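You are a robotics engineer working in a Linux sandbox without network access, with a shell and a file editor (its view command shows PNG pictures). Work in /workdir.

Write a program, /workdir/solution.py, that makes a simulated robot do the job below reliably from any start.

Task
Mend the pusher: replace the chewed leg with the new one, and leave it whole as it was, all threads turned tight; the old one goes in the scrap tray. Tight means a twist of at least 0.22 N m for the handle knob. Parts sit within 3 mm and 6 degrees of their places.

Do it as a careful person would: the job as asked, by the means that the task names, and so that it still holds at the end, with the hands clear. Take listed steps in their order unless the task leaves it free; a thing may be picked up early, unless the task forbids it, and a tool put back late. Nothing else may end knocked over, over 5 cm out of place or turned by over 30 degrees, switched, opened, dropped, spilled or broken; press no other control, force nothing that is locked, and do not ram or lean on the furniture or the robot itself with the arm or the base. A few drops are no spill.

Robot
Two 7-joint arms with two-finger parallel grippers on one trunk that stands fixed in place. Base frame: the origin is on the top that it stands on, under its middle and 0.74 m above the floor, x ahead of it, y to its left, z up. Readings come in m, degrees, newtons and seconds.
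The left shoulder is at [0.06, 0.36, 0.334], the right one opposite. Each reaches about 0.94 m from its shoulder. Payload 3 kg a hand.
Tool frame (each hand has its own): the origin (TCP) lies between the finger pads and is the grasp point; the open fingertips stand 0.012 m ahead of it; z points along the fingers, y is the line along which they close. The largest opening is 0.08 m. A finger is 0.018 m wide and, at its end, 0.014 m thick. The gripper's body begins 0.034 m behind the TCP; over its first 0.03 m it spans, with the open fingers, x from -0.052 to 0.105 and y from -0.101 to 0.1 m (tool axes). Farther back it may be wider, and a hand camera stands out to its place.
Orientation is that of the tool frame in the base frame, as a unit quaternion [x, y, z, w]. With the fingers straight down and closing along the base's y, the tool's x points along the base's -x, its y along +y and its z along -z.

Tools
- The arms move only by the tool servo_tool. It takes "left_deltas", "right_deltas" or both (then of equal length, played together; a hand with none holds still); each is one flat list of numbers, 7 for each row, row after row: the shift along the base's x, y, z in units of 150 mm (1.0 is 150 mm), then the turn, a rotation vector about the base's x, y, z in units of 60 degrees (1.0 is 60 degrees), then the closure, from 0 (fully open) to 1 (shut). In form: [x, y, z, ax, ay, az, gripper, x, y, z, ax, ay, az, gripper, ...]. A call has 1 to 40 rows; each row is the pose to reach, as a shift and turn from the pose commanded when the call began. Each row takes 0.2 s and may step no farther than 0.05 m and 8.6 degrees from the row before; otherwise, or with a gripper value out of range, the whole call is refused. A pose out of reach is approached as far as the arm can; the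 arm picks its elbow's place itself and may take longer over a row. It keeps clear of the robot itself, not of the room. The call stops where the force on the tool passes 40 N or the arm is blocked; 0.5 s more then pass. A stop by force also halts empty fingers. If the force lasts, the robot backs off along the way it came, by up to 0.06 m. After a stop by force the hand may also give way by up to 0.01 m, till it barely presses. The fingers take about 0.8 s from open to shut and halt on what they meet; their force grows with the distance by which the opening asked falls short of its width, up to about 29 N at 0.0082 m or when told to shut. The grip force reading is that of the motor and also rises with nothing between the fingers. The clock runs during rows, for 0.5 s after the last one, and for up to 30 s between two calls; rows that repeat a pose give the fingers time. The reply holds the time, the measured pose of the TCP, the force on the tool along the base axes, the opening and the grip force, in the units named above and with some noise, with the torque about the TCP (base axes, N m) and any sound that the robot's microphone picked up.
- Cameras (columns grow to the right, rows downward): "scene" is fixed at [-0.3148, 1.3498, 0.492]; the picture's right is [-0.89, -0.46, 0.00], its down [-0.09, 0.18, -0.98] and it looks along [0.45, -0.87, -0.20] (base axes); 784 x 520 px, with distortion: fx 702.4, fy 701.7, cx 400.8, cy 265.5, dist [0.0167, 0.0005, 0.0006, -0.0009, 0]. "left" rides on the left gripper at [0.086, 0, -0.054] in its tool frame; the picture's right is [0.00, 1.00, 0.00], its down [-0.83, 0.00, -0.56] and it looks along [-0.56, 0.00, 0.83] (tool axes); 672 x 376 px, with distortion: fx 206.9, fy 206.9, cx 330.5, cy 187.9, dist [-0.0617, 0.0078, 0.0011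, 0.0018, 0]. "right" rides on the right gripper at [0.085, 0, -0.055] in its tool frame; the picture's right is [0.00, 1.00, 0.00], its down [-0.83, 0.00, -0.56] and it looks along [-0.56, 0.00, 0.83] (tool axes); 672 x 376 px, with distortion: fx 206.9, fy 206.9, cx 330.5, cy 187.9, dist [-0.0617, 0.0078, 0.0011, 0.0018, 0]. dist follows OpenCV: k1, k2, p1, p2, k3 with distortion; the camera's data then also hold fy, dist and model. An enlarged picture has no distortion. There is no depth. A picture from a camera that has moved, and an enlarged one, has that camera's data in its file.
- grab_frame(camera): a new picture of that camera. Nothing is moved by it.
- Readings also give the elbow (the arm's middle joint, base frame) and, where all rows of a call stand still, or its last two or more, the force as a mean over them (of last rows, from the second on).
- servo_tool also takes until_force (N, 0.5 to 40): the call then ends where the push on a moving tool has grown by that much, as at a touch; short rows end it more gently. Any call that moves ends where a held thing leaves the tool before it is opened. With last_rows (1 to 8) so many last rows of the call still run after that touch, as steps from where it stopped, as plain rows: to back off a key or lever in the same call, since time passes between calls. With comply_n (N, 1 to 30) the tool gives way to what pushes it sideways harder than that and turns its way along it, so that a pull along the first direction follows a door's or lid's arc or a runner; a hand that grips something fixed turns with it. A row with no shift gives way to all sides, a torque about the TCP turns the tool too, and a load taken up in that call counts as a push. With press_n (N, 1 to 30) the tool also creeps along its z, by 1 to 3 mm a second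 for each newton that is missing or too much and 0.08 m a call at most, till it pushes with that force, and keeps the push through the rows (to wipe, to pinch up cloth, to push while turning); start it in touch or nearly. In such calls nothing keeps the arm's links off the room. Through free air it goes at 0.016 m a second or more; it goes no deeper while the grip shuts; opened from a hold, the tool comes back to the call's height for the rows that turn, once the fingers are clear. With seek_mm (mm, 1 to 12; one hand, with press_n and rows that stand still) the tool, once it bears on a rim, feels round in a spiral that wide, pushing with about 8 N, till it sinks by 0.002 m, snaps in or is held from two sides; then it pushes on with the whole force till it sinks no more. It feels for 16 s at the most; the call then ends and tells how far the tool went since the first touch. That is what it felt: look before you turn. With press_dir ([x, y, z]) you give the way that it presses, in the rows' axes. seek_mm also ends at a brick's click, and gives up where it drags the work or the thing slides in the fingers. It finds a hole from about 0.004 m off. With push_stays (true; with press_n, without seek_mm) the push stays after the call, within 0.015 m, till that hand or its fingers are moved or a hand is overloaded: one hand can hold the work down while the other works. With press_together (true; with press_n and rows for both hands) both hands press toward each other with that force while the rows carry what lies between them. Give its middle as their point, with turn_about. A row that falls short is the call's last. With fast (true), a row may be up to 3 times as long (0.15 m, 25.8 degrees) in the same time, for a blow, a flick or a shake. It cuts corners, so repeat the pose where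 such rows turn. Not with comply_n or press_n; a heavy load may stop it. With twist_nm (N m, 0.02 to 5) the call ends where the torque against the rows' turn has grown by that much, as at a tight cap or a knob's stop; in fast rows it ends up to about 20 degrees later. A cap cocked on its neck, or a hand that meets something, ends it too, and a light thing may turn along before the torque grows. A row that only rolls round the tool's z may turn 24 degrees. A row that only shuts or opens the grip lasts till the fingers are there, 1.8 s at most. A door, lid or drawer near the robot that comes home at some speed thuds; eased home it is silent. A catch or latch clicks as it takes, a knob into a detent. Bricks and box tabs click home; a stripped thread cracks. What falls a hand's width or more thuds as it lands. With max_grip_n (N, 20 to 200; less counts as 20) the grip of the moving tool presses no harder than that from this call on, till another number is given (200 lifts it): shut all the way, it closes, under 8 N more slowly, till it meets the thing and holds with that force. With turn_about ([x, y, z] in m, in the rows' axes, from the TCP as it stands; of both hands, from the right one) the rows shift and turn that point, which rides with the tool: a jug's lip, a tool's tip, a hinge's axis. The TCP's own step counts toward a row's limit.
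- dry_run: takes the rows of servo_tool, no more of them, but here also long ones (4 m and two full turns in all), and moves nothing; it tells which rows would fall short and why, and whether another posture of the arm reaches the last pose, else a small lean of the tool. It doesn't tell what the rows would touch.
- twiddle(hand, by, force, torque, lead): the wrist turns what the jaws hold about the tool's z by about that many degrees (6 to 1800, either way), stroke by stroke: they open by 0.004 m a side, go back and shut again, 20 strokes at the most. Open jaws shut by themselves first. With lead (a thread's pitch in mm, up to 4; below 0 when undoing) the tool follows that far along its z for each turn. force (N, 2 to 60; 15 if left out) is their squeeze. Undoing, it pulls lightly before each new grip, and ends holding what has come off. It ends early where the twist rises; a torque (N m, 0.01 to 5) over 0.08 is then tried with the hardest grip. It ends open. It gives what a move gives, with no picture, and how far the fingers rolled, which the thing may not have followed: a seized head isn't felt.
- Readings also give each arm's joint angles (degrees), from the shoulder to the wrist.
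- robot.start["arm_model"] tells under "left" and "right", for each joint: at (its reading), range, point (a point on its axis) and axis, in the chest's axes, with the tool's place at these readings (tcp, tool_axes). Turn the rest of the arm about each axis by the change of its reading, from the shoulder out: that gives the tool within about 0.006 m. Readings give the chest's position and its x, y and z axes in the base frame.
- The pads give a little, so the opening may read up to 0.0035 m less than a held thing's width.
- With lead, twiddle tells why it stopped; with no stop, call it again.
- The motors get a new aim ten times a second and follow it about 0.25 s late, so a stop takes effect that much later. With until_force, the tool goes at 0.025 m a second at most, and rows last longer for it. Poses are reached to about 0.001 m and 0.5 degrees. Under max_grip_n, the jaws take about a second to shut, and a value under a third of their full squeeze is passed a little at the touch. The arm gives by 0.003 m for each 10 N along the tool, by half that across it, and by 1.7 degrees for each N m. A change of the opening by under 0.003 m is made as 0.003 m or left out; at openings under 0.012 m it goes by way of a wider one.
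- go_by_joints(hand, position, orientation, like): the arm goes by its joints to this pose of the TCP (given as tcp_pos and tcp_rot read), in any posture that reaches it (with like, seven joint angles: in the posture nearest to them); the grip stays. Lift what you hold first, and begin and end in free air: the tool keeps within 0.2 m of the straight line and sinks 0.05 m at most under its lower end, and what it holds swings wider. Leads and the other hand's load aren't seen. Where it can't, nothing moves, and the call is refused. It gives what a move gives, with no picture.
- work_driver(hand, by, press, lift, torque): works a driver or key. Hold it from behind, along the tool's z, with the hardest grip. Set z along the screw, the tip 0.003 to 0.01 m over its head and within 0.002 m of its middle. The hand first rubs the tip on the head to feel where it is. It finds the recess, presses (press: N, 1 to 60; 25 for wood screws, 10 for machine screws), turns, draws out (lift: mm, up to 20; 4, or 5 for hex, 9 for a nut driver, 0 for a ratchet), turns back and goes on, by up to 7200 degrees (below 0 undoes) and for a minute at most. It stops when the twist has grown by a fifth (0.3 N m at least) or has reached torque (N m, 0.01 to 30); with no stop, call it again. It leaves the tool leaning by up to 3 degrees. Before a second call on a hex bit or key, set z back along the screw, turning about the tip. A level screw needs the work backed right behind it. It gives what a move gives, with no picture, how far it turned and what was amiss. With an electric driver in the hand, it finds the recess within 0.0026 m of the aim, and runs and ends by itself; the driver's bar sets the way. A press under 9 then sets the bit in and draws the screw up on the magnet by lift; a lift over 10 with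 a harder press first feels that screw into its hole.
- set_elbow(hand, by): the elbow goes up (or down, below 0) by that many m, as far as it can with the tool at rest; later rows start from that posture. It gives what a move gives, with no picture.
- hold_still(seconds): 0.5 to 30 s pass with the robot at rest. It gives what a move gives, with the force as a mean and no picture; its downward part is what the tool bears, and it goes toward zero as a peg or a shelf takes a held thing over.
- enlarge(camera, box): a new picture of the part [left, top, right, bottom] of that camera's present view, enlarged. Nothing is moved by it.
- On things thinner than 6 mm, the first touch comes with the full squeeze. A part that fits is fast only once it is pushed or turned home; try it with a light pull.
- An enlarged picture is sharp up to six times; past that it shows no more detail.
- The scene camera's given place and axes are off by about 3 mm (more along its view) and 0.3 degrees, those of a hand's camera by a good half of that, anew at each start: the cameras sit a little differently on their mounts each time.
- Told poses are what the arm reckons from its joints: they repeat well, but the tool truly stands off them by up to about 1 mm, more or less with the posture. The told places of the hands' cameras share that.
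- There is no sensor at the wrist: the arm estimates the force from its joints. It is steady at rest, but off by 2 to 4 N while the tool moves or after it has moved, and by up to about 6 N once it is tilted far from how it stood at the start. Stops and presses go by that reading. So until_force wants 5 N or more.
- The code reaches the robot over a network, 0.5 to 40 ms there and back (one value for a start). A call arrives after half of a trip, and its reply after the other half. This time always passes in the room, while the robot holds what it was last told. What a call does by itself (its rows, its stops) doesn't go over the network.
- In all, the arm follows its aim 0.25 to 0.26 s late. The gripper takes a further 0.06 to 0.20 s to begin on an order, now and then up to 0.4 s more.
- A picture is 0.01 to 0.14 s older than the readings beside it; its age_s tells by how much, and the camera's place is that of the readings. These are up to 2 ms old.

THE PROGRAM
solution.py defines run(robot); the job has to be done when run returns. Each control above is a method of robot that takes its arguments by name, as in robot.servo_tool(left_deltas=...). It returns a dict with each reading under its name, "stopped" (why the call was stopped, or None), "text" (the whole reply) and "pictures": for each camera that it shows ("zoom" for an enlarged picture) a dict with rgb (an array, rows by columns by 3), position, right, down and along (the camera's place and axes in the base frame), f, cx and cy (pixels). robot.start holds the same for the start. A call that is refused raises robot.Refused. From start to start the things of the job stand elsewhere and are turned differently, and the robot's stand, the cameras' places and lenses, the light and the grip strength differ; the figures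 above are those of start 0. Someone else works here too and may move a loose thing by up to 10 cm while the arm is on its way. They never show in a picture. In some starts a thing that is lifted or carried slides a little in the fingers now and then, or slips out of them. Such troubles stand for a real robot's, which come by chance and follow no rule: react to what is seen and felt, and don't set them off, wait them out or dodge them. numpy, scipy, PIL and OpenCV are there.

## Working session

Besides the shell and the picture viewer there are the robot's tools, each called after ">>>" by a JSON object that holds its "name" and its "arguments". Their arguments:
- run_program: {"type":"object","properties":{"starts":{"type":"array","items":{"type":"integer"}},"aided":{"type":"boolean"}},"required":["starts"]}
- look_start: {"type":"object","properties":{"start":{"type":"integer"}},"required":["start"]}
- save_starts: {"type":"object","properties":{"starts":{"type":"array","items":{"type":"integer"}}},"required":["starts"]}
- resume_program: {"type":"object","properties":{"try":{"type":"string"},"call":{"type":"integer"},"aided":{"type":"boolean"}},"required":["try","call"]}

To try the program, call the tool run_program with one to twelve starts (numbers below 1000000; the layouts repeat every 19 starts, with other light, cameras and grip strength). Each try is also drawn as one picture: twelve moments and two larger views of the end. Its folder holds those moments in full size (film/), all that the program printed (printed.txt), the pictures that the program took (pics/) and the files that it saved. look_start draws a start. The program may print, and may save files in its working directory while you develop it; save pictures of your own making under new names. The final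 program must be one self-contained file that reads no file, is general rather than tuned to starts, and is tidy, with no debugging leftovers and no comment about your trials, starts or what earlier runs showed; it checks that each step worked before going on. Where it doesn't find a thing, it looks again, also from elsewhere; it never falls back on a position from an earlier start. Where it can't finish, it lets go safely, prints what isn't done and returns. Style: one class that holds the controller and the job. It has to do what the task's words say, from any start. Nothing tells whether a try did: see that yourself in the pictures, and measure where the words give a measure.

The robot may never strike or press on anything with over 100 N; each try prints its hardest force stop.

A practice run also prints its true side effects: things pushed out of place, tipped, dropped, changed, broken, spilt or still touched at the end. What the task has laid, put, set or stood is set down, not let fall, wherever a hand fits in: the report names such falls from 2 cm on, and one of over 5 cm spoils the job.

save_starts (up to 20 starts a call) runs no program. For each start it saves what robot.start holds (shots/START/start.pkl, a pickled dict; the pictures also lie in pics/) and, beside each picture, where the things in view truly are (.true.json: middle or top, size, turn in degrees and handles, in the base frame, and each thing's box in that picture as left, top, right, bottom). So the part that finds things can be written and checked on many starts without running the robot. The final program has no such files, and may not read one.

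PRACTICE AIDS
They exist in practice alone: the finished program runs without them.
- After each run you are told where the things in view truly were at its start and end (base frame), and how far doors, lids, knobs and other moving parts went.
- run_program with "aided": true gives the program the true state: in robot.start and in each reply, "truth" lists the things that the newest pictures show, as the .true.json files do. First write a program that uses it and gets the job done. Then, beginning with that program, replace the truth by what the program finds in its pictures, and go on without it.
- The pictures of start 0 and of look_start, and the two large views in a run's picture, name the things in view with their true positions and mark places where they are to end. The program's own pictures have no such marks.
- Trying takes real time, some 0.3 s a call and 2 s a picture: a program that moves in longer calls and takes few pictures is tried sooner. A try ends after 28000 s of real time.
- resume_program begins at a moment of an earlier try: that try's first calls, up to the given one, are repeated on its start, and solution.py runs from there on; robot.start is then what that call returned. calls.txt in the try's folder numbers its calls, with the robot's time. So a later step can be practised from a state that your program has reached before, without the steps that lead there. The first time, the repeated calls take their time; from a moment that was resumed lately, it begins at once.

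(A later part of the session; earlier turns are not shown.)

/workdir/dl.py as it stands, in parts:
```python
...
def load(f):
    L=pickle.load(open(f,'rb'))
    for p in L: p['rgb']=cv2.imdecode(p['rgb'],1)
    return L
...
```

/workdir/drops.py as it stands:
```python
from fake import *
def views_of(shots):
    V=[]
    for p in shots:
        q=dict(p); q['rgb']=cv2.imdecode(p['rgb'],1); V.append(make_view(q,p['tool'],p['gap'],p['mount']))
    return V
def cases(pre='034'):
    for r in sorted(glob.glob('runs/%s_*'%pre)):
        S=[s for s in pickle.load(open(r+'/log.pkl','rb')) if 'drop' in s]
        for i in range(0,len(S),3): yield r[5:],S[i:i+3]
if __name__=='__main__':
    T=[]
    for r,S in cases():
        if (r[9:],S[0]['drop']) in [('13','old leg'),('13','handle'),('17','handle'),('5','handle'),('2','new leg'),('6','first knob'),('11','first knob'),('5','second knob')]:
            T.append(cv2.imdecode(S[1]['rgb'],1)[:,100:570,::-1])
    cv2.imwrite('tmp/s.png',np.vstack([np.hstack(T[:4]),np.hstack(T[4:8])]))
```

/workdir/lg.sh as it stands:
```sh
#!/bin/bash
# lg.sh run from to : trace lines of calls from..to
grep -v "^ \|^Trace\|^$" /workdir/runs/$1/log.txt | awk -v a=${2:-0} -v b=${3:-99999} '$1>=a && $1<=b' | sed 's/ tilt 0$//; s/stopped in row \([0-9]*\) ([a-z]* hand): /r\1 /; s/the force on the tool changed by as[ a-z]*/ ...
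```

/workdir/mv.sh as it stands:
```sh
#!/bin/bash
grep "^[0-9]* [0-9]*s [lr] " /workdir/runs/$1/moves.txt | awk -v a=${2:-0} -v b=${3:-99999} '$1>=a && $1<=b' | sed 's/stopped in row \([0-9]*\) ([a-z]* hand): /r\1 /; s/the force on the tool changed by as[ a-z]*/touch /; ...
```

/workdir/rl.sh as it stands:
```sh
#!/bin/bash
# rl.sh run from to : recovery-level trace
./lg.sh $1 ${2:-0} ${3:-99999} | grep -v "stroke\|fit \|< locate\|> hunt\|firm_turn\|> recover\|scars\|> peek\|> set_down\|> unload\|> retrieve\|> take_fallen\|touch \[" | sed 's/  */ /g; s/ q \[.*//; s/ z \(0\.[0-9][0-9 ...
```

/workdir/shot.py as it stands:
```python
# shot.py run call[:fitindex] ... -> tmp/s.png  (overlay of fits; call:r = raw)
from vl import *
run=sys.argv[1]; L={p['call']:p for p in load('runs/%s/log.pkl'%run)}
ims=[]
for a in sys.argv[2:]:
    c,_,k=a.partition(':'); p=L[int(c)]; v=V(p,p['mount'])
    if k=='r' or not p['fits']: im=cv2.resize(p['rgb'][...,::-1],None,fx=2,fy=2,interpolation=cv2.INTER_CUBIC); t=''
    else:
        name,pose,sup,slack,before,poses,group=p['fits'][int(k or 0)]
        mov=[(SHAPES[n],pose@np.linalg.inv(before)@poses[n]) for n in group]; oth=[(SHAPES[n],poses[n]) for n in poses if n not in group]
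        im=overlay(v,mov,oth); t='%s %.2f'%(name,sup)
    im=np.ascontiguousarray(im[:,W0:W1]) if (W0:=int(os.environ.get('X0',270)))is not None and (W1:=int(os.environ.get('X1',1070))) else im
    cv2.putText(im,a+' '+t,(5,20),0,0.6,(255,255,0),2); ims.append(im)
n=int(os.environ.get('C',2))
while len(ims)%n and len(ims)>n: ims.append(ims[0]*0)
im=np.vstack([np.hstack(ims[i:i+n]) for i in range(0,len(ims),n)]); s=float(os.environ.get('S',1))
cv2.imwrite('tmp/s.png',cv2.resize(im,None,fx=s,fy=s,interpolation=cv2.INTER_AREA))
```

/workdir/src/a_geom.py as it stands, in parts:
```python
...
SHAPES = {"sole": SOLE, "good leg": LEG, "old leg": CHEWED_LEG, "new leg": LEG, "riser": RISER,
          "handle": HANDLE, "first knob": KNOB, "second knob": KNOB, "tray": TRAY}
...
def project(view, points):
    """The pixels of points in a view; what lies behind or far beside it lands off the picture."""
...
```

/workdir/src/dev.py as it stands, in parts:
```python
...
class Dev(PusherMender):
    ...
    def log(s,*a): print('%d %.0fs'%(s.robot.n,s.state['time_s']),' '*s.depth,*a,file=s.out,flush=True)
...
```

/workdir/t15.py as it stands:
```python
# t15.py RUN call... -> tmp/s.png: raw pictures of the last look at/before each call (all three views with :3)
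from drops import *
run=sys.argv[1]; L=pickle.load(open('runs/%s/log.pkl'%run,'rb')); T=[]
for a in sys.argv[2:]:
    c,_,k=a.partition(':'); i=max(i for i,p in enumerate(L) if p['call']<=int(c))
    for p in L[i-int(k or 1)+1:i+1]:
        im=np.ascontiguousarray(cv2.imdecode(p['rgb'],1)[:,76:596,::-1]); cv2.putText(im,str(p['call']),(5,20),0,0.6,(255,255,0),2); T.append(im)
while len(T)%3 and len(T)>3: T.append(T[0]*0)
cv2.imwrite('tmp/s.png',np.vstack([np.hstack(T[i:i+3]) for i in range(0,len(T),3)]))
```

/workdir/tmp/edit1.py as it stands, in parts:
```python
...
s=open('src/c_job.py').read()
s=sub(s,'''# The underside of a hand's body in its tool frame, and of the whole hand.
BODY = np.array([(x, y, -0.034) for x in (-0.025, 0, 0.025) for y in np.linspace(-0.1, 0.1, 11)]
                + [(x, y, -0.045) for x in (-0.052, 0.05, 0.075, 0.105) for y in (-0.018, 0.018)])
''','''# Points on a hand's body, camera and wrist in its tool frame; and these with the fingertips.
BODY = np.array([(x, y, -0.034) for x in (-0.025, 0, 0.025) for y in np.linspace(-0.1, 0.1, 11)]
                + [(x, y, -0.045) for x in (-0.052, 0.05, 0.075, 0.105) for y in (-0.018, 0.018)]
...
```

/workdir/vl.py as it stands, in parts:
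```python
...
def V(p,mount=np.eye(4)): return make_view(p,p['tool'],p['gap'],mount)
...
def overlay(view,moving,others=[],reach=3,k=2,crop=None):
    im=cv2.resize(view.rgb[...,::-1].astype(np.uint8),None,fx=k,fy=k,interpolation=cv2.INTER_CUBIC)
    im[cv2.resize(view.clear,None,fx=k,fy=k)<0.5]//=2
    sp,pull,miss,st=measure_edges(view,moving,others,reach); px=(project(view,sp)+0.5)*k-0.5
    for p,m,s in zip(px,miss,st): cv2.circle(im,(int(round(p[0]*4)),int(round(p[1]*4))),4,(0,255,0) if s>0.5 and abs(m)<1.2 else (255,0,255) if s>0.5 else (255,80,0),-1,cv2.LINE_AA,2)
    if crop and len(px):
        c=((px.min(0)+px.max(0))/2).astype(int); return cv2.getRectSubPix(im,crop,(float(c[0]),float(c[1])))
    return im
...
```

View /workdir/tmp/s.png

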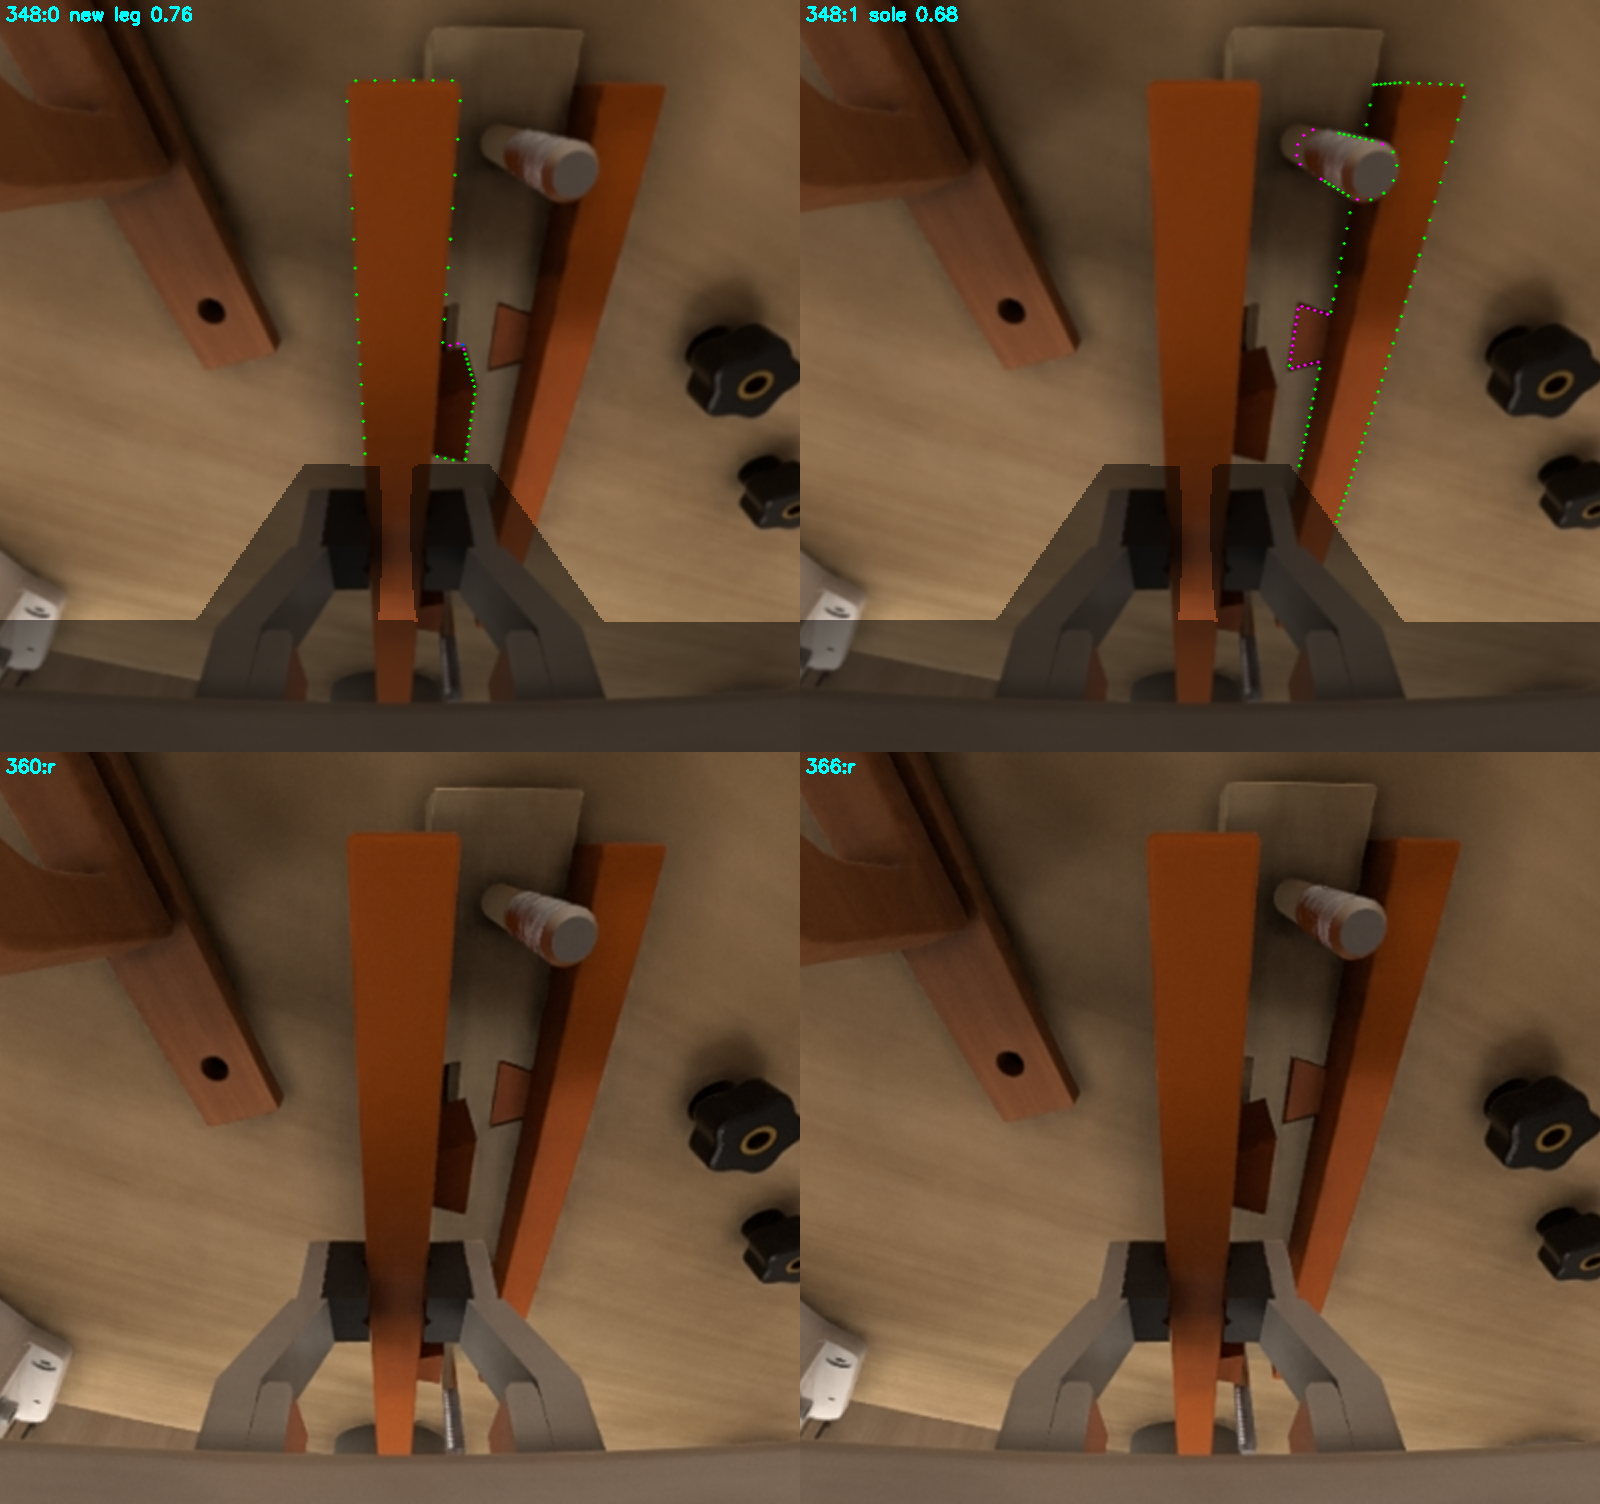

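```bash
cd /workdir; W=150 ./rl.sh 038_start28 0 330 | head -40; a=$(grep "sole is out of sight" runs/038_start28/log.txt | head -1 | cut -d' ' -f1); W=140 ./lg.sh 038_start28 $((a-22)) $((a+40)) | sed 's/  */ /g; s/ q \[.*//' | head -50
```

```text
0 0s > survey l
5 7s > overview l
17 20s > calibrate left l
26 41s > calibrate right l
37 64s > make_room r
40 73s < choose sole left cost 12.1 goal [ 0.29 -0.064] -8
40 73s > pick sole l
46 88s < close_in sole None gap 0.0218 35.4 z0.120
49 89s < choose sole left cost 6.1 goal [ 0.289 -0.063] -8
53 98s < lower 0.0015 gap 0.0218 36.5 z0.120
55 100s > take_off first knob l
55 100s > unscrew first knob l
61 106s < reach_knob first knob 180.0
156 251s < choose first knob left cost 0.9 goal [ 0.36 -0.2 ] 30
160 257s < lower 0.0005 gap 0.032 35.4 z0.022
162 259s > take_off second knob l
162 259s > unscrew second knob l
168 266s < reach_knob second knob 0.0
261 408s DROP second knob z 92
262 410s SETBACK the second knob slipped out of the fingers
274 424s located second knob True at [99. 0. 84.] yaw -180 tilt 2 err 0.3 -0.4 0.7 0.7
274 424s < settled second knob 1.0
274 424s > take_off second knob l
274 424s > unscrew second knob l
280 445s < reach_knob second knob 0.0
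284 450s SETBACK the sole is out of sight
306 493s > overview r
328 529s > overview r
262 410s SETBACK the second knob slipped out of the fingers
262 410s > recover l
265 413s > retrieve second knob l
265 413s > hunt second knob l
274 424s fit sole/None n1 sup 0.53 d -0.3 -0.5 0.4 | 0.0 -0.1 -0.2 err -1.5 -0.3 -0.2 -0.4
274 424s fit new leg/None n2 sup 0.94 d 1.7 -0.3 0.1 | 0.0 0.0 0.0 err -1.0 1.2 -0.8 0.3
274 424s fit first knob/None n3 sup 0.91 d -0.5 -0.3 0.5 | -0.0 0.0 0.2 err -0.0 0.5 -0.0 -0.0
274 424s fit tray/None n1 sup 0.82 d -0.3 0.9 -0.5 | -0.0 0.0 -0.1 err -0.7 -0.6 -1.2 0.3
274 424s located second knob True at [99. 0. 84.] yaw -180 tilt 2 err 0.3 -0.4 0.7 0.7
274 424s < locate second knob 1.0
274 424s < settled second knob 1.0
274 424s > take_off second knob l
274 424s > unscrew second knob l
278 442s fit sole/None n1 sup 0.59 d -0.3 0.3 -0.3 | 0.0 0.0 -0.0 err -1.7 0.0 -0.5 -0.4
278 442s fit second knob/sole n3 sup 0.89 d -0.2 -0.1 0.1 | -0.0 -0.0 -1.0 err 0.9 -0.7 0.5 -0.3
280 445s < reach_knob second knob 0.0
282 449s < stroke second knob u 1976 rise 8.0 (6.9) yaw 35.0 turned 108 False gap 0.032
284 450s fit sole/None n1 sup 0.08 d 0.9 0.8 -0.2 | -0.0 -0.0 0.1 err -126.2 93.7 -0.7 73.7
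284 450s fit sole/None n3 sup 0.21 d 97.1 99.6 0.1 | -0.0 -0.1 -88.6 err -193.0 -25.4 -0.3 -15.0
284 450s SETBACK the sole is out of sight
284 450s > recover l
286 453s > retrieve sole l
286 453s > hunt sole l
297 474s fit new leg/None n2 sup 0.00 d 0.0 0.0 0.3 | -0.0 0.0 -0.0 err -19.6 122.3 -0.5 0.3
297 474s fit new leg/None n6 sup 0.11 d -66.5 -94.5 0.6 | -0.0 0.0 170.0 err -86.2 3.6 -0.3 45.3
297 474s fit first knob/None n3 sup 0.05 d 9.5 -2.9 -0.5 | 0.0 -0.0 21.9 err -54.6 72.3 -0.5 -30.1
297 474s fit first knob/None n9 sup 0.11 d -1.9 -81.5 -0.6 | 0.0 -0.0 -56.4 err -22.8 -91.8 -0.6 35.6
297 474s fit tray/None n1 sup 0.93 d 2.2 0.2 -0.9 | -0.0 0.1 0.0 err 1.5 -0.4 -2.1 0.3
297 474s fit sole/None n3 sup 0.43 d 128.0 -94.4 -0.4 | -0.1 -0.0 -74.1 err 1.7 0.4 -1.0 -0.4
306 493s fit new leg/None n2 sup 0.00 d 0.0 0.0 0.3 | -0.0 0.0 -0.0 err -19.6 122.3 -0.5 0.3
306 493s fit new leg/None n6 sup 0.02 d -76.4 -42.2 0.3 | -0.0 0.0 57.6 err 73.0 -37.8 -0.5 -67.1
306 493s fit first knob/None n3 sup 0.00 d -1.0 -1.5 -0.5 | 0.0 -0.0 3.3 err -85.3 53.1 -0.5 23.2
306 493s fit first knob/None n9 sup 0.00 d -45.9 30.4 -0.5 | 0.0 -0.0 -5.6 err -140.2 66.7 -0.5 14.4
306 493s fit tray/None n1 sup 0.72 d -1.7 1.7 0.3 | -0.0 -0.1 -0.4 err -0.3 1.3 -1.8 -0.0
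306 493s fit sole/None n3 sup 0.27 d -0.8 0.0 0.1 | -0.0 0.0 -0.2 err 0.9 0.5 -0.9 -0.6
306 493s > overview r
319 514s fit sole/None n3 sup 0.40 d -0.2 -0.8 1.3 | -0.0 0.0 -0.3 err 1.6 -0.4 0.3 -0.8
```

```bash
cd /workdir; for r in runs/035_* runs/036_* runs/038_*; do grep -n "located .* knob True at \[ *-\?9[789]\.\? .* 8[0-9]\.\]" $r/log.txt | while read l; do n=${l%%:*}; echo "== $r"; sed -n "$((n-9)),$((n+28))p" $r/log.txt | grep "DROP\|located\|stroke\|SETBACK\|> unscrew\|> tighten\|fit sole.*err\|choose" | sed 's/  */ /g; s/ d .*err/ err/' | cut -c1-120 | head -12; done; done 2>/dev/null | head -90; W=200 ./mv.sh 038_start28 279 284
```

```text
== runs/035_start5
247 399s fit sole/None n1 sup 0.61 err 1.0 -0.1 -0.8 0.1 tilt 0
249 404s < stroke second knob u 2296 rise 8.3 (8.0) yaw 1.4 turned 107 False gap 0.0322
250 406s DROP second knob z 92
251 407s SETBACK the second knob slipped out of the fingers
263 419s fit sole/None n1 sup 0.64 err -0.2 -0.3 -0.7 -0.1 tilt 0
263 419s located second knob True at [98. 0. 84.] yaw -180 tilt 1 err -1.0 -0.3 0.2 1.3 tilt 0
263 419s > unscrew second knob r
267 432s fit sole/None n1 sup 0.77 err -0.2 -0.1 -0.3 -0.2 tilt 0
271 439s < stroke second knob u 1977 rise 7.8 (6.9) yaw 33.0 turned 108 False gap 0.0322
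273 441s fit sole/None n1 sup 0.19 err -14.7 51.4 -0.8 -32.0 tilt 0
273 441s fit sole/None n3 sup 0.64 err 0.0 -0.1 -0.4 -0.3 tilt 0
275 446s < stroke second knob u 2085 rise 7.8 (7.2) yaw 38.1 turned 106 False gap 0.0322
== runs/036_start6
137 228s fit sole/None n1 sup 0.68 err 0.7 -0.9 -1.2 -0.3 tilt 0
139 233s < stroke first knob u 2294 rise 8.7 (8.0) yaw 70.3 turned 108 False gap 0.0322
140 235s DROP first knob z 92
141 236s SETBACK the first knob slipped out of the fingers
153 250s fit sole/None n1 sup 0.62 err 0.1 -1.1 -1.4 -0.4 tilt 0
153 250s located first knob True at [-98. 0. 85.] yaw 39 tilt 2 err -0.3 0.5 0.2 -0.3 tilt 0
153 250s > unscrew first knob l
157 267s fit sole/None n1 sup 0.70 err 0.1 -0.9 -1.0 -0.4 tilt 0
161 275s < stroke first knob u 2150 rise 8.3 (7.5) yaw 38.5 turned 105 False gap 0.0333
163 276s fit sole/None n1 sup 0.15 err 14.5 -51.2 -1.7 -31.8 tilt 0
163 276s fit sole/None n3 sup 0.67 err -0.1 -0.2 -1.0 -0.5 tilt 0
165 281s < stroke first knob u 2255 rise 7.7 (7.8) yaw 41.4 turned 103 False gap 0.0326
== runs/038_start28
261 408s DROP second knob z 92
262 410s SETBACK the second knob slipped out of the fingers
274 424s fit sole/None n1 sup 0.53 err -1.5 -0.3 -0.2 -0.4 tilt 0
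274 424s located second knob True at [99. 0. 84.] yaw -180 tilt 2 err 0.3 -0.4 0.7 0.7 tilt 0
274 424s > unscrew second knob l
278 442s fit sole/None n1 sup 0.59 err -1.7 0.0 -0.5 -0.4 tilt 0
282 449s < stroke second knob u 1976 rise 8.0 (6.9) yaw 35.0 turned 108 False gap 0.032
284 450s fit sole/None n1 sup 0.08 err -126.2 93.7 -0.7 73.7 tilt 0
284 450s fit sole/None n3 sup 0.21 err -193.0 -25.4 -0.3 -15.0 tilt 0
284 450s SETBACK the sole is out of sight
297 474s fit sole/None n3 sup 0.43 err 1.7 0.4 -1.0 -0.4 tilt 0
306 493s fit sole/None n3 sup 0.27 err 0.9 0.5 -0.9 -0.6 tilt 0
279 443s l n1 1.7s to [ 0.385 -0.0703 0.1184] -4.4 err [ 0.1 0.2 -0.3] [0. 0. 0.1] gap 0.0456 F [0.3, 2.3, 0.3] Tz 0.13 q [ 53 18 0 130 0 32 -131] {} 
280 445s l n6 1.7s to [ 0.385 -0.0703 0.0934] -4.4 err [0.5 0.3 0.4] [0. 0. 0.1] gap 0.0456 F [-1.1, -0.8, 0.8] Tz -0.08 q [ 52 22 1 129 0 29 -131] {'until_force': 9} 
281 448s l n5 2.8s to [ 0.385 -0.0703 0.0934] -58.4 err [ 0.3 -0.5 -0.1] [-0.1 0.2 0.1] gap 0.032 F [2.6, 0.3, 0.2] Tz 0.07 q [ 42 22 10 129 -7 29 -180] {} 
282 449s l n5 1.5s to [ 0.385 -0.0703 0.0937] 49.6 err [0.9 0.1 0.3] [-0.4 0.2 -0.2] gap 0.032 F [0.9, 1.1, 0.0] Tz -0.04 q [ 64 22 -11 130 8 29 -83] {} 
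283 450s l n1 1.2s to [ 0.3851 -0.0702 0.0937] 49.7 err [-0.3 -0.6 0.3] [ 0.1 -0.3 -0.1] gap 0.046 F [-0.6, 0.9, 0.0] Tz -0.07 q [ 64 22 -10 129 9 29 -83] {} 
```

```bash
cd /workdir; cat > tmp/e15.py <<'EOF'
import numpy as np
def run(robot):
    def show(tag,r):
        T=robot.grab_frame(camera='left')['truth']
        print(tag,r['left_tcp_pos'],r['left_finger_gap'],r['left_contact_force'],r['left_ft_torque'][2],r['stopped'],[(t['name'][-5:],t['centre'],t['yaw'],t.get('tilt')) for t in T if t['name']=='pusher sole' or t['name']=='handle knob' and t['centre'][2]>0.05])
    show('start',robot.start)
    for dz in (0.002,0.003,0.005,0.01):
        show('up',robot.servo_tool(left_deltas=[0,0,dz/0.15,0,0,0,1]*2))
EOF
cp tmp/e15.py solution.py
```

```text
(no output)
```

>>> {"name": "resume_program", "arguments": {"try": "038_start28", "call": 281, "aided": true}}

```text
start 28: the program ran to its end; ended at 452 s after 9 calls; force stops 0; side effects: pb knob is still touched; picture: runs/039_start28/film.png
truly, at the start (base frame, m): pusher sole middle [0.13, -0.163, 0.039], turned -68.0 degrees; leg middle [0.274, -0.21, 0.022], turned 101.0 degrees; leg middle [0.147, -0.157, 0.022], turned 112.0 degrees; riser middle [0.13, -0.163, 0.041], turned -68.0 degrees; pusher handle middle [0.13, -0.163, 0.092], turned -68.0 degrees; handle knob middle [0.093, -0.073, 0.076], turned -68.0 degrees; chewed leg middle [0.114, -0.17, 0.022], turned -68.0 degrees; scrap top [0.282, 0.029, 0.004], turned 172.0 degrees; pusher leaflet middle [0.534, 0.1, 0.133], turned -90.0 degrees; scrap tray middle [0.282, 0.029, 0.015], turned 172.0 degrees
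truly, at the end (base frame, m): pusher sole middle [0.288, -0.063, 0.039], turned -5.0 degrees; leg middle [0.274, -0.21, 0.022], turned 101.0 degrees; leg middle [0.289, -0.045, 0.022], turned 175.0 degrees; riser middle [0.287, -0.064, 0.041], turned -5.0 degrees; pusher handle middle [0.287, -0.063, 0.092], turned -5.0 degrees; handle knob middle [0.36, -0.201, 0.013], turned -114.0 degrees; handle knob middle [0.385, -0.072, 0.104], turned -113.0 degrees; chewed leg middle [0.286, -0.08, 0.022], turned -5.0 degrees; scrap tray middle [0.282, 0.029, 0.015], turned 172.0 degrees; pusher leaflet middle [0.534, 0.1, 0.133], turned -90.0 degrees
start [0.3856, -0.0701, 0.0933] 0.032 [2.6, 0.3, 0.2] 0.07 None [(' sole', [0.288, -0.063, 0.039], -4.0, 0), (' knob', [0.385, -0.072, 0.084], -113.0, 0)]
up [0.3856, -0.0703, 0.0956] 0.032 [-0.4, -0.1, 0.5] 0.03 None [(' sole', [0.288, -0.063, 0.039], -5.0, 0), (' knob', [0.385, -0.072, 0.086], -113.0, 0)]
up [0.3856, -0.0703, 0.0986] 0.032 [-0.8, 0.5, -2.1] -0.23 None [(' sole', [0.288, -0.063, 0.039], -5.0, 0), (' knob', [0.385, -0.072, 0.089], -113.0, 0)]
up [0.3856, -0.0705, 0.1033] 0.032 [-0.2, 0.5, -1.7] 0.02 None [(' sole', [0.288, -0.063, 0.039], -5.0, 0), (' knob', [0.385, -0.072, 0.094], -113.0, 0)]
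up [0.385, -0.0703, 0.1136] 0.032 [-1.0, -0.2, 0.3] -0.09 None [(' sole', [0.288, -0.063, 0.039], -5.0, 0), (' knob', [0.385, -0.072, 0.104], -113.0, 0)]
```

```bash
cd /workdir; cat > t22.py <<'EOF'
# t22.py RUN call name: overlay of the last three views up to call with the last fit of name
from vl import *
L=load('runs/%s/log.pkl'%sys.argv[1]); i=[k for k,p in enumerate(L) if p['call']==int(sys.argv[2])][0]
name,pose,sup,slack,before,poses,group=[f for f in L[i]['fits'] if f[0]==sys.argv[3]][-1]
ims=[]
for p in L[i-int(os.environ.get('N',3))+1:i+1]:
    v=V(p,p['mount']); mov=[(SHAPES[n],pose@np.linalg.inv(before)@poses[n]) for n in group]; oth=[(SHAPES[n],poses[n]) for n in poses if n not in group]
    im=overlay(v,mov,oth); c=np.int32(project(v,pose[:3,3]+(0,0,0.05))*2); im=cv2.copyMakeBorder(im,400,400,400,400,0)[c[1]+200:c[1]+600,c[0]+130:c[0]+670]; ims.append(im); print(v.table)
cv2.imwrite('tmp/s.png',np.hstack(ims))
EOF
python t22.py 038_start28 306 sole
```

```text
[ 0.1774  0.2751  5.1897 -0.0908]
[ 0.1732  0.2662  5.264  -0.0876]
[ 0.1931  0.2853  5.2162 -0.0938]
```

View /workdir/tmp/s.png

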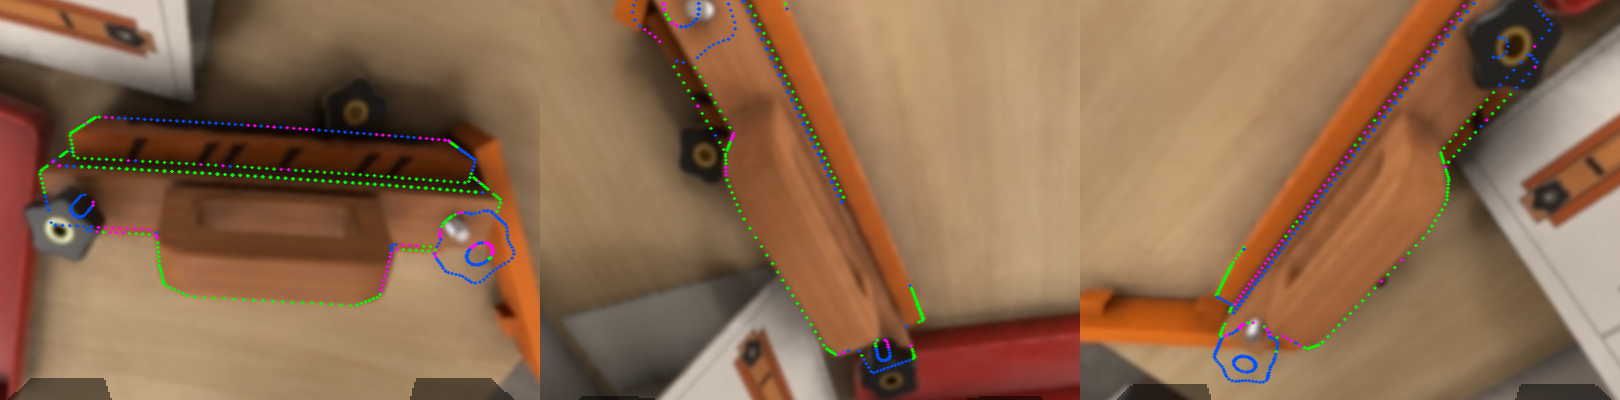

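```bash
cd /workdir; a=$(grep "DROP handle" runs/038_start20/log.txt | tail -1 | cut -d' ' -f1); W=150 ./rl.sh 038_start20 $a $((a+90)) | head -24; c=$(grep "located handle" runs/038_start20/log.txt | awk -v a=$a '$1>a' | head -1 | cut -d' ' -f1); python t15.py 038_start20 $c:3
```

```text
489 765s DROP handle z 63
490 766s SETBACK the handle slipped out of the fingers
502 781s located handle True at [143. 229. 35.] yaw 21 tilt 49 err 1.1 2.1 -0.2 -0.4 tilt 48
502 781s < settled handle 0.0
502 781s > drag handle r
517 812s located handle True at [143. 228. 35.] yaw 21 tilt 49 err 0.6 2.1 -0.4 -0.4 tilt 48
517 812s < settled handle 0.0
517 812s > drag handle r
532 844s located handle True at [143. 228. 36.] yaw 21 tilt 49 err 0.5 1.9 -0.0 -0.3 tilt 48
532 844s < settled handle 0.0
532 844s > drag handle r
547 877s located handle True at [142. 229. 36.] yaw 21 tilt 49 err 0.5 2.0 -0.2 -0.3 tilt 48
547 877s < settled handle 0.0
547 877s > drag handle r
562 909s located handle True at [142. 229. 36.] yaw 21 tilt 49 err 0.7 2.1 -0.2 -0.3 tilt 48
562 909s < settled handle 0.0
562 909s > drag handle r
577 942s located handle True at [143. 228. 35.] yaw 21 tilt 48 err 0.7 2.0 -0.4 -0.3 tilt 48
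577 942s < settled handle 0.0
577 942s > drag handle r
```

View /workdir/tmp/s.png

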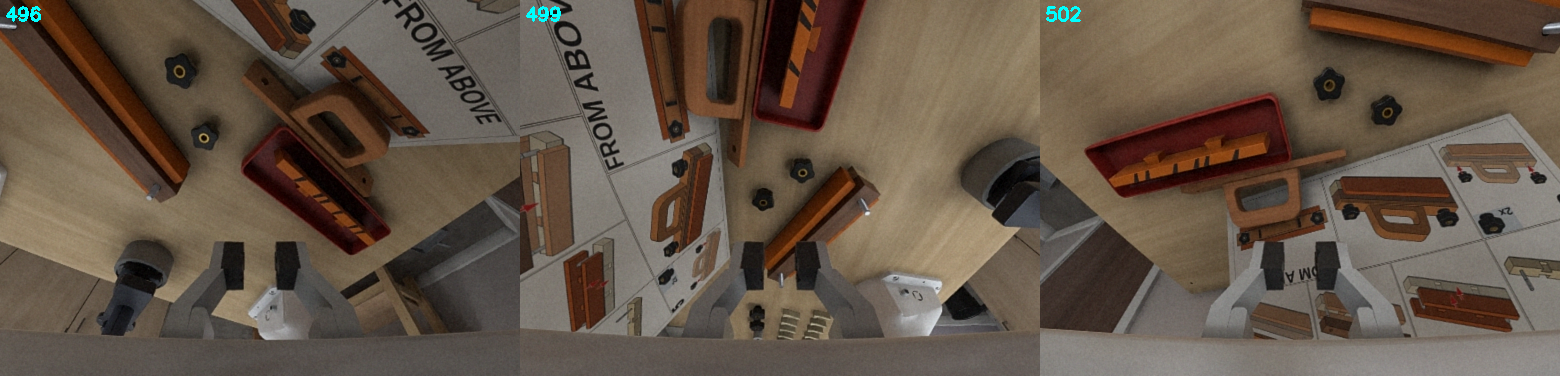

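```bash
cd /workdir; W=210 ./mv.sh 038_start20 503 509; for r in 16 23 33 37; do echo "== $r"; grep "was stopped" runs/038_start$r/log.txt | cut -d' ' -f1 | while read c; do W=110 ./rl.sh 038_start$r $((c-12)) $((c-1)) | tail -3;  W=200 ./mv.sh 038_start$r $c $c; grep -A1 "^$c " runs/038_start$r/moves.txt | tail -1 | cut -c1-330; done; done
```

```text
505 792s r n3 11.1s to [ 0.3967 -0.1033 0.2 ] 180.0 err [ 0.4 -0. 0.3] [ 0. 0.1 -0.3] gap 0.0161 F [-0.8, -0.4, 0.9] Tz -0.04 q [ 54 -9 -17 151 -4 38 40] {} 
506 793s r n3 1.1s to [ 0.3967 -0.1033 0.0957] -180.0 err [-0.8 0.4 0.1] [-0. 0.1 0. ] gap 0.0 F [0.0, -0.8, 1.3] Tz 0.05 q [ 53 8 -15 152 6 20 33] {} 
507 797s r n15 3.5s to [ 0.3967 -0.1033 0.0537] -180.0 err [0.1 0.2 0.2] [0. 0. 0.] gap 0.0 F [-1.2, -1.0, 2.8] Tz -0.07 q [ 53 16 -12 150 14 14 27] {'until_force': 6} 
508 798s r n4 1.4s to [ 0.3967 -0.1032 0.2 ] -180.0 err [ 0. -0.1 -0.1] [ 0. -0.1 0. ] gap 0.0 F [-1.0, -1.0, -0.5] Tz -0.09 q [ 55 -9 -19 151 -5 38 41] {} 
== 16
364 609s < choose old leg left cost 3.0 goal [ 0.34 -0.04] 150
368 618s < lower -0.0003 gap 0.0128 38.1 z0.030
370 620s l n2 1.0s to [ 0.3602 -0.0512 0.1007] -30.1 err [-1.2 0.1 4.1] [ 0. 0.1 -0. ] gap 0.0309 F [0.5, -1.3, 0.9] Tz 0.05 q [ 86 21 -29 135 21 28 -171] {} 
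time_s: 620.0
== 23
532 872s < close_in handle None gap 0.0216 44.2 z0.075
534 874s < choose handle right cost 2.4 goal [0.4 0.24] 24
538 881s < lower -0.0006 gap 0.0216 44.1 z0.074
540 884s r n2 1.1s to [0.386 0.2348 0.1449] -155.8 err [-0.2 -1.3 4.1] [-0.4 0. -0. ] gap 0.0496 F [0.2, 0.3, 0.8] Tz 0.06 q [52 36 11 97 -8 48 42] {} 
time_s: 883.7
== 33
726 1262s located new leg True at [195. 0. 21.] yaw 54 tilt 127 err 0.1 10.1 -1.0 -0.2 tilt 123
726 1262s < settled new leg 0.0
732 1284s r n1 1.7s to [ 0.2651 -0.098 0.0225] -47.2 err [-0.6 -1.2 -5.5] [-0.3 -0. 0.1] gap 0.0321 F [1.2, -1.7, 15.9] Tz 0.12 q [ 45 15 2 164 -15 1 -70] {} 
time_s: 1284.5
767 1349s located new leg True at [ 18. -89. 21.] yaw 8 tilt 127 err -0.1 10.6 -0.5 0.4 tilt 123
767 1349s < settled new leg 0.0
773 1370s r n1 1.6s to [0.2005 0.0874 0.0229] -92.7 err [-2.1 -0.8 -6.5] [-0.3 -0.2 0.1] gap 0.0306 F [0.2, -2.2, 16.3] Tz -0.08 q [ 60 25 10 140 -15 15 -4] {} 
time_s: 1369.9
862 1544s < close_in new leg None gap 0.042 28.6 z0.021
864 1546s < choose new leg right cost 3.3 goal [0.22 0.1 ] -93
868 1553s < lower -0.0006 gap 0.042 29.3 z0.022
870 1555s r n2 1.0s to [0.2016 0.0868 0.092 ] -93.2 err [1.4 0.3 4.8] [0.1 0.2 0.1] gap 0.055 F [0.0, -1.4, -2.0] Tz 0.11 q [ 69 14 3 144 -3 22 -12] {} 
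time_s: 1555.0
881 1570s located new leg True at [ 18. -88. 21.] yaw 8 tilt 127 err 0.1 10.2 -0.7 -0.4 tilt 123
881 1570s < settled new leg 0.0
887 1590s r n1 2.4s to [0.2008 0.0873 0.0225] -93.4 err [ -2.8 2. -16.8] [-1. -0.4 -0. ] gap 0.0143 F [-2.8, 3.6, -4.7] Tz -0.07 q [ 64 23 8 141 -7 16 -10] {} r1 the force on the tool passed its limit
time_s: 1590.2
== 37
462 796s < choose old leg left cost 3.6 goal [0.4 0.2] 75
466 804s < lower -0.0005 gap 0.0128 39.2 z0.030
468 807s l n2 0.9s to [0.4063 0.2206 0.1005] 75.0 err [-0. -1.6 4.4] [0.1 0.1 0. ] gap 0.0307 F [1.1, 1.2, -1.7] Tz 0.13 q [ 70 3 -47 161 7 17 -88] {} 
time_s: 806.7
482 832s located old leg True at [-118. 79. 20.] yaw 171 tilt 0 err 0.1 -0.9 -0.3 -0.1
482 832s < settled old leg 0.0
488 854s r n1 0.9s to [0.4049 0.2288 0.031 ] -105.0 err [-2.5 -3.5 -8.2] [ 0.7 -0.5 0.4] gap 0.0139 F [2.7, 0.1, 14.2] Tz 0.09 q [ 48 48 13 93 -16 40 -6] {} 
time_s: 854.2
```

```bash
cd /workdir; W=185 ./mv.sh 038_start37 484 488;  W=185 ./mv.sh 038_start37 465 468; for r in 16 33 37 34; do echo "== $r"; grep "landed\|missed\|has shifted\|out of sight" runs/038_start$r/log.txt | cut -d' ' -f1 | while read c; do W=130 ./lg.sh 038_start$r $((c-7)) $((c)) | grep -v "fit tray\|knob/None n3\|< locate\|hunt" | sed 's/  */ /g; s/ q \[.*//' | tail -6; echo; done; done
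```

```text
485 850s r n12 17.3s to [0.4048 0.2288 0.2 ] -105.1 err [-0.2 -0.2 -0.3] [ 0.1 -0.1 -0.3] gap 0.0705 F [-0.8, 0.7, 0.0] Tz 0.06 q [ 44 32 19 94 -12 55 -8] {} 
486 851s r n3 1.1s to [0.4048 0.2288 0.0812] -105.1 err [-0.1 0.4 -0.2] [ 0.1 -0.1 -0.3] gap 0.0374 F [-0.5, 0.7, 1.3] Tz 0.01 q [ 47 43 14 95 -14 44 -7] {} 
487 853s r n11 2.7s to [0.4048 0.2288 0.0312] -105.1 err [ 0.1 -0.1 0.8] [ 0.1 -0.1 -0.3] gap 0.0374 F [-1.0, 0.7, 1.9] Tz 0.01 q [ 48 49 13 93 -16 40 -6] {'until_force': 9} 
488 854s r n1 0.9s to [0.4049 0.2288 0.031 ] -105.0 err [-2.5 -3.5 -8.2] [ 0.7 -0.5 0.4] gap 0.0139 F [2.7, 0.1, 14.2] Tz 0.09 q [ 48 48 13 93 -16 40 -6] {} 
465 803s l n9 2.3s to [0.4057 0.2212 0.037 ] 75.2 err [-0.2 -0.5 0.5] [-0.1 0.2 -0.2] gap 0.0128 F [0.1, 1.7, 1.5] Tz -0.01 q [ 53 18 -22 156 41 9 -113] {'until_force': 12} 
466 804s l n6 1.7s to [0.4057 0.2212 0.026 ] 75.2 err [-0.5 0.7 -4.5] [-0.2 0.1 0.2] gap 0.0128 F [1.1, 1.8, 11.9] Tz 0.38 q [ 51 19 -19 156 44 8 -115] {'until_force': 12} 
467 806s l n1 1.4s to [0.4063 0.2206 0.0305] 75.0 err [0. 0.1 0. ] [ 0. -0. 0.] gap 0.0307 F [2.1, -0.8, 0.1] Tz 0.04 q [ 51 19 -19 156 43 8 -115] {} 
468 807s l n2 0.9s to [0.4063 0.2206 0.1005] 75.0 err [-0. -1.6 4.4] [0.1 0.1 0. ] gap 0.0307 F [1.1, 1.2, -1.7] Tz 0.13 q [ 70 3 -47 161 7 17 -88] {} 
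== 16
409 690s < choose old leg tray right cost 3.6 goal [ 0.27 -0.139] -180
409 690s > pick old leg r
412 710s fit old leg/None n2 sup 0.87 d 0.2 -0.4 0.3 | 0.0 -0.0 0.0 err 1.0 -0.9 -0.2 -0.3
414 712s stop: r5 touch [ 0.3843 -0.0603 0.0555] F [1.3, 0.6, 3.1] Tz 0.0
414 714s SETBACK the fingers landed on the old leg
414 714s > recover r

== 33
333 502s located riser True at [ -7. -88. 15.] yaw 2 tilt 90 err -0.5 -0.5 0.7 -0.3 tilt 90
333 502s < settled riser 0.0
333 502s > take_fallen riser r
338 513s stop: r8 touch [0.1899 0.0379 0.041 ] F [0.0, -0.1, 1.4] Tz 0.09
338 515s SETBACK the fingers landed on the riser
338 515s > recover r

983 1811s < choose new leg sole left cost 7.4 goal [0.269 0.109] -101
983 1811s > pick new leg l
987 1827s fit new leg/None n2 sup 0.00 d -0.0 3.1 0.0 | 0.0 0.0 -179.9 err -61.2 -72.0 -0.5 0.2
987 1827s fit new leg/None n6 sup 0.31 d -65.3 -76.9 -0.1 | -0.0 -0.0 -179.8 err 4.3 7.7 -0.6 0.2
987 1827s SETBACK the new leg is out of sight
987 1827s > recover l

== 37
581 1016s located new leg True at [214. 47. 19.] yaw 177 tilt 109 err -0.6 -0.9 1.0 -0.4 tilt 104
581 1016s < settled new leg 0.0
581 1016s > take_fallen new leg l
586 1035s stop: r11 touch [ 0.3589 -0.0435 0.0518] F [0.4, -1.3, 1.6] Tz 0.08
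586 1038s SETBACK the fingers landed on the new leg
586 1038s > recover l

600 1061s located new leg True at [216. 44. 28.] yaw -3 tilt 108 err 0.1 11.0 -1.4 0.0 tilt 104
600 1061s < settled new leg 0.0
600 1061s > take_fallen new leg r
606 1084s < close_in new leg None gap 0.0 30.1 z 0.0468
606 1084s SETBACK the fingers missed the new leg
606 1084s > recover r

760 1334s > peek sole r
763 1336s fit handle/right n1 sup 0.78 d -0.7 0.1 0.3 | -0.2 0.5 -0.1 err 1.3 0.9 7.3 0.1 tilt 2
763 1336s fit sole/None n1 sup 0.92 d -0.6 0.2 -0.0 | -0.0 -0.0 -0.0 err -0.7 1.9 -1.0 -0.1
766 1339s fit handle/right n1 sup 0.86 d -0.1 -0.5 0.2 | 0.1 0.1 0.0 err 1.2 0.5 7.4 0.2 tilt 2
766 1339s SETBACK the handle has shifted in the fingers
766 1339s > recover r

== 34
515 822s > assemble second knob r
516 822s < choose second knob sole right cost 0.5 goal [0.215 0.066] -90
516 822s > pick second knob r
522 833s < close_in second knob None gap 0.0 27.1 z 0.0262
522 833s SETBACK the fingers missed the second knob
522 833s > recover r
```

```bash
cd /workdir; W=130 ./lg.sh 038_start37 748 790 | grep -v "fit tray\|knob/None n3\|< locate\|hunt" | sed 's/  */ /g; s/ q \[.*//' | head -24; W=120 ./rl.sh 038_start33 339 356 | head -3;  W=120 ./rl.sh 038_start16 395 430 | grep located; W=120 ./rl.sh 038_start34 523 540 | head -3; python shot.py 038_start37 763:0 766:0
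```

```text
748 1323s DROP handle z 13
750 1324s fit handle/right n1 sup 0.92 d -0.1 0.6 -5.1 | -0.1 2.8 0.0 err 1.5 0.9 7.3 0.1
751 1324s < choose handle sole right cost 0.1 goal [0.302 0.09 ] -98
751 1324s > insert handle r
751 1324s > peek sole r
754 1328s fit handle/right n1 sup 0.68 d 0.4 0.5 1.6 | -0.1 0.7 -0.1 err 2.1 1.1 9.1 -0.1
754 1328s fit sole/None n1 sup 0.93 d -0.6 0.9 -0.5 | -0.0 0.0 0.2 err -0.1 1.8 -1.0 -0.0
757 1330s fit handle/right n1 sup 0.85 d -1.0 -0.3 -1.8 | 0.2 -0.3 0.2 err 1.1 1.5 7.1 0.2 tilt 3
759 1331s stop: r6 touch [0.2986 0.0675 0.1388] F [-0.7, -0.8, 0.1] Tz 0.06
759 1333s < lower 0.0121 gap 0.0215 39.3 z 0.1388
760 1334s > peek sole r
763 1336s fit handle/right n1 sup 0.78 d -0.7 0.1 0.3 | -0.2 0.5 -0.1 err 1.3 0.9 7.3 0.1 tilt 2
763 1336s fit sole/None n1 sup 0.92 d -0.6 0.2 -0.0 | -0.0 -0.0 -0.0 err -0.7 1.9 -1.0 -0.1
766 1339s fit handle/right n1 sup 0.86 d -0.1 -0.5 0.2 | 0.1 0.1 0.0 err 1.2 0.5 7.4 0.2 tilt 2
766 1339s SETBACK the handle has shifted in the fingers
766 1339s > recover r
768 1340s > assemble handle r
768 1340s < choose handle sole None
768 1340s > unload r
769 1340s < choose handle right cost 3.6 goal [0.38 0.24] -83
769 1340s > set_down handle r
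773 1346s stop: r3 touch [0.383 0.2164 0.0782] F [-0.9, -0.8, 1.7] Tz 0.03
773 1348s < lower 0.0057 gap 0.0215 39.1 z 0.0782
776 1349s < choose handle sole right cost 1.0 goal [0.303 0.091] -98
349 530s located riser True at [ -7. -88. 15.] yaw 2 tilt 90 err -0.0 -0.4 0.7 -0.2 tilt 90
349 530s < settled riser 0.0
355 544s < close_in riser None gap 0.0259 28.7 z0.018
408 690s located old leg True at [188. -31. 21.] yaw -87 tilt 0 err 0.8 -0.5 0.1 -0.3
425 726s located old leg True at [198. -59. 22.] yaw -87 tilt 0 err 0.3 -0.4 0.4 -0.2
534 846s located second knob True at [ 43. 101. 12.] yaw 151 tilt 4 err -1.0 -0.2 -0.0 1.2
534 846s < settled second knob 1.0
534 846s > assemble second knob r
```

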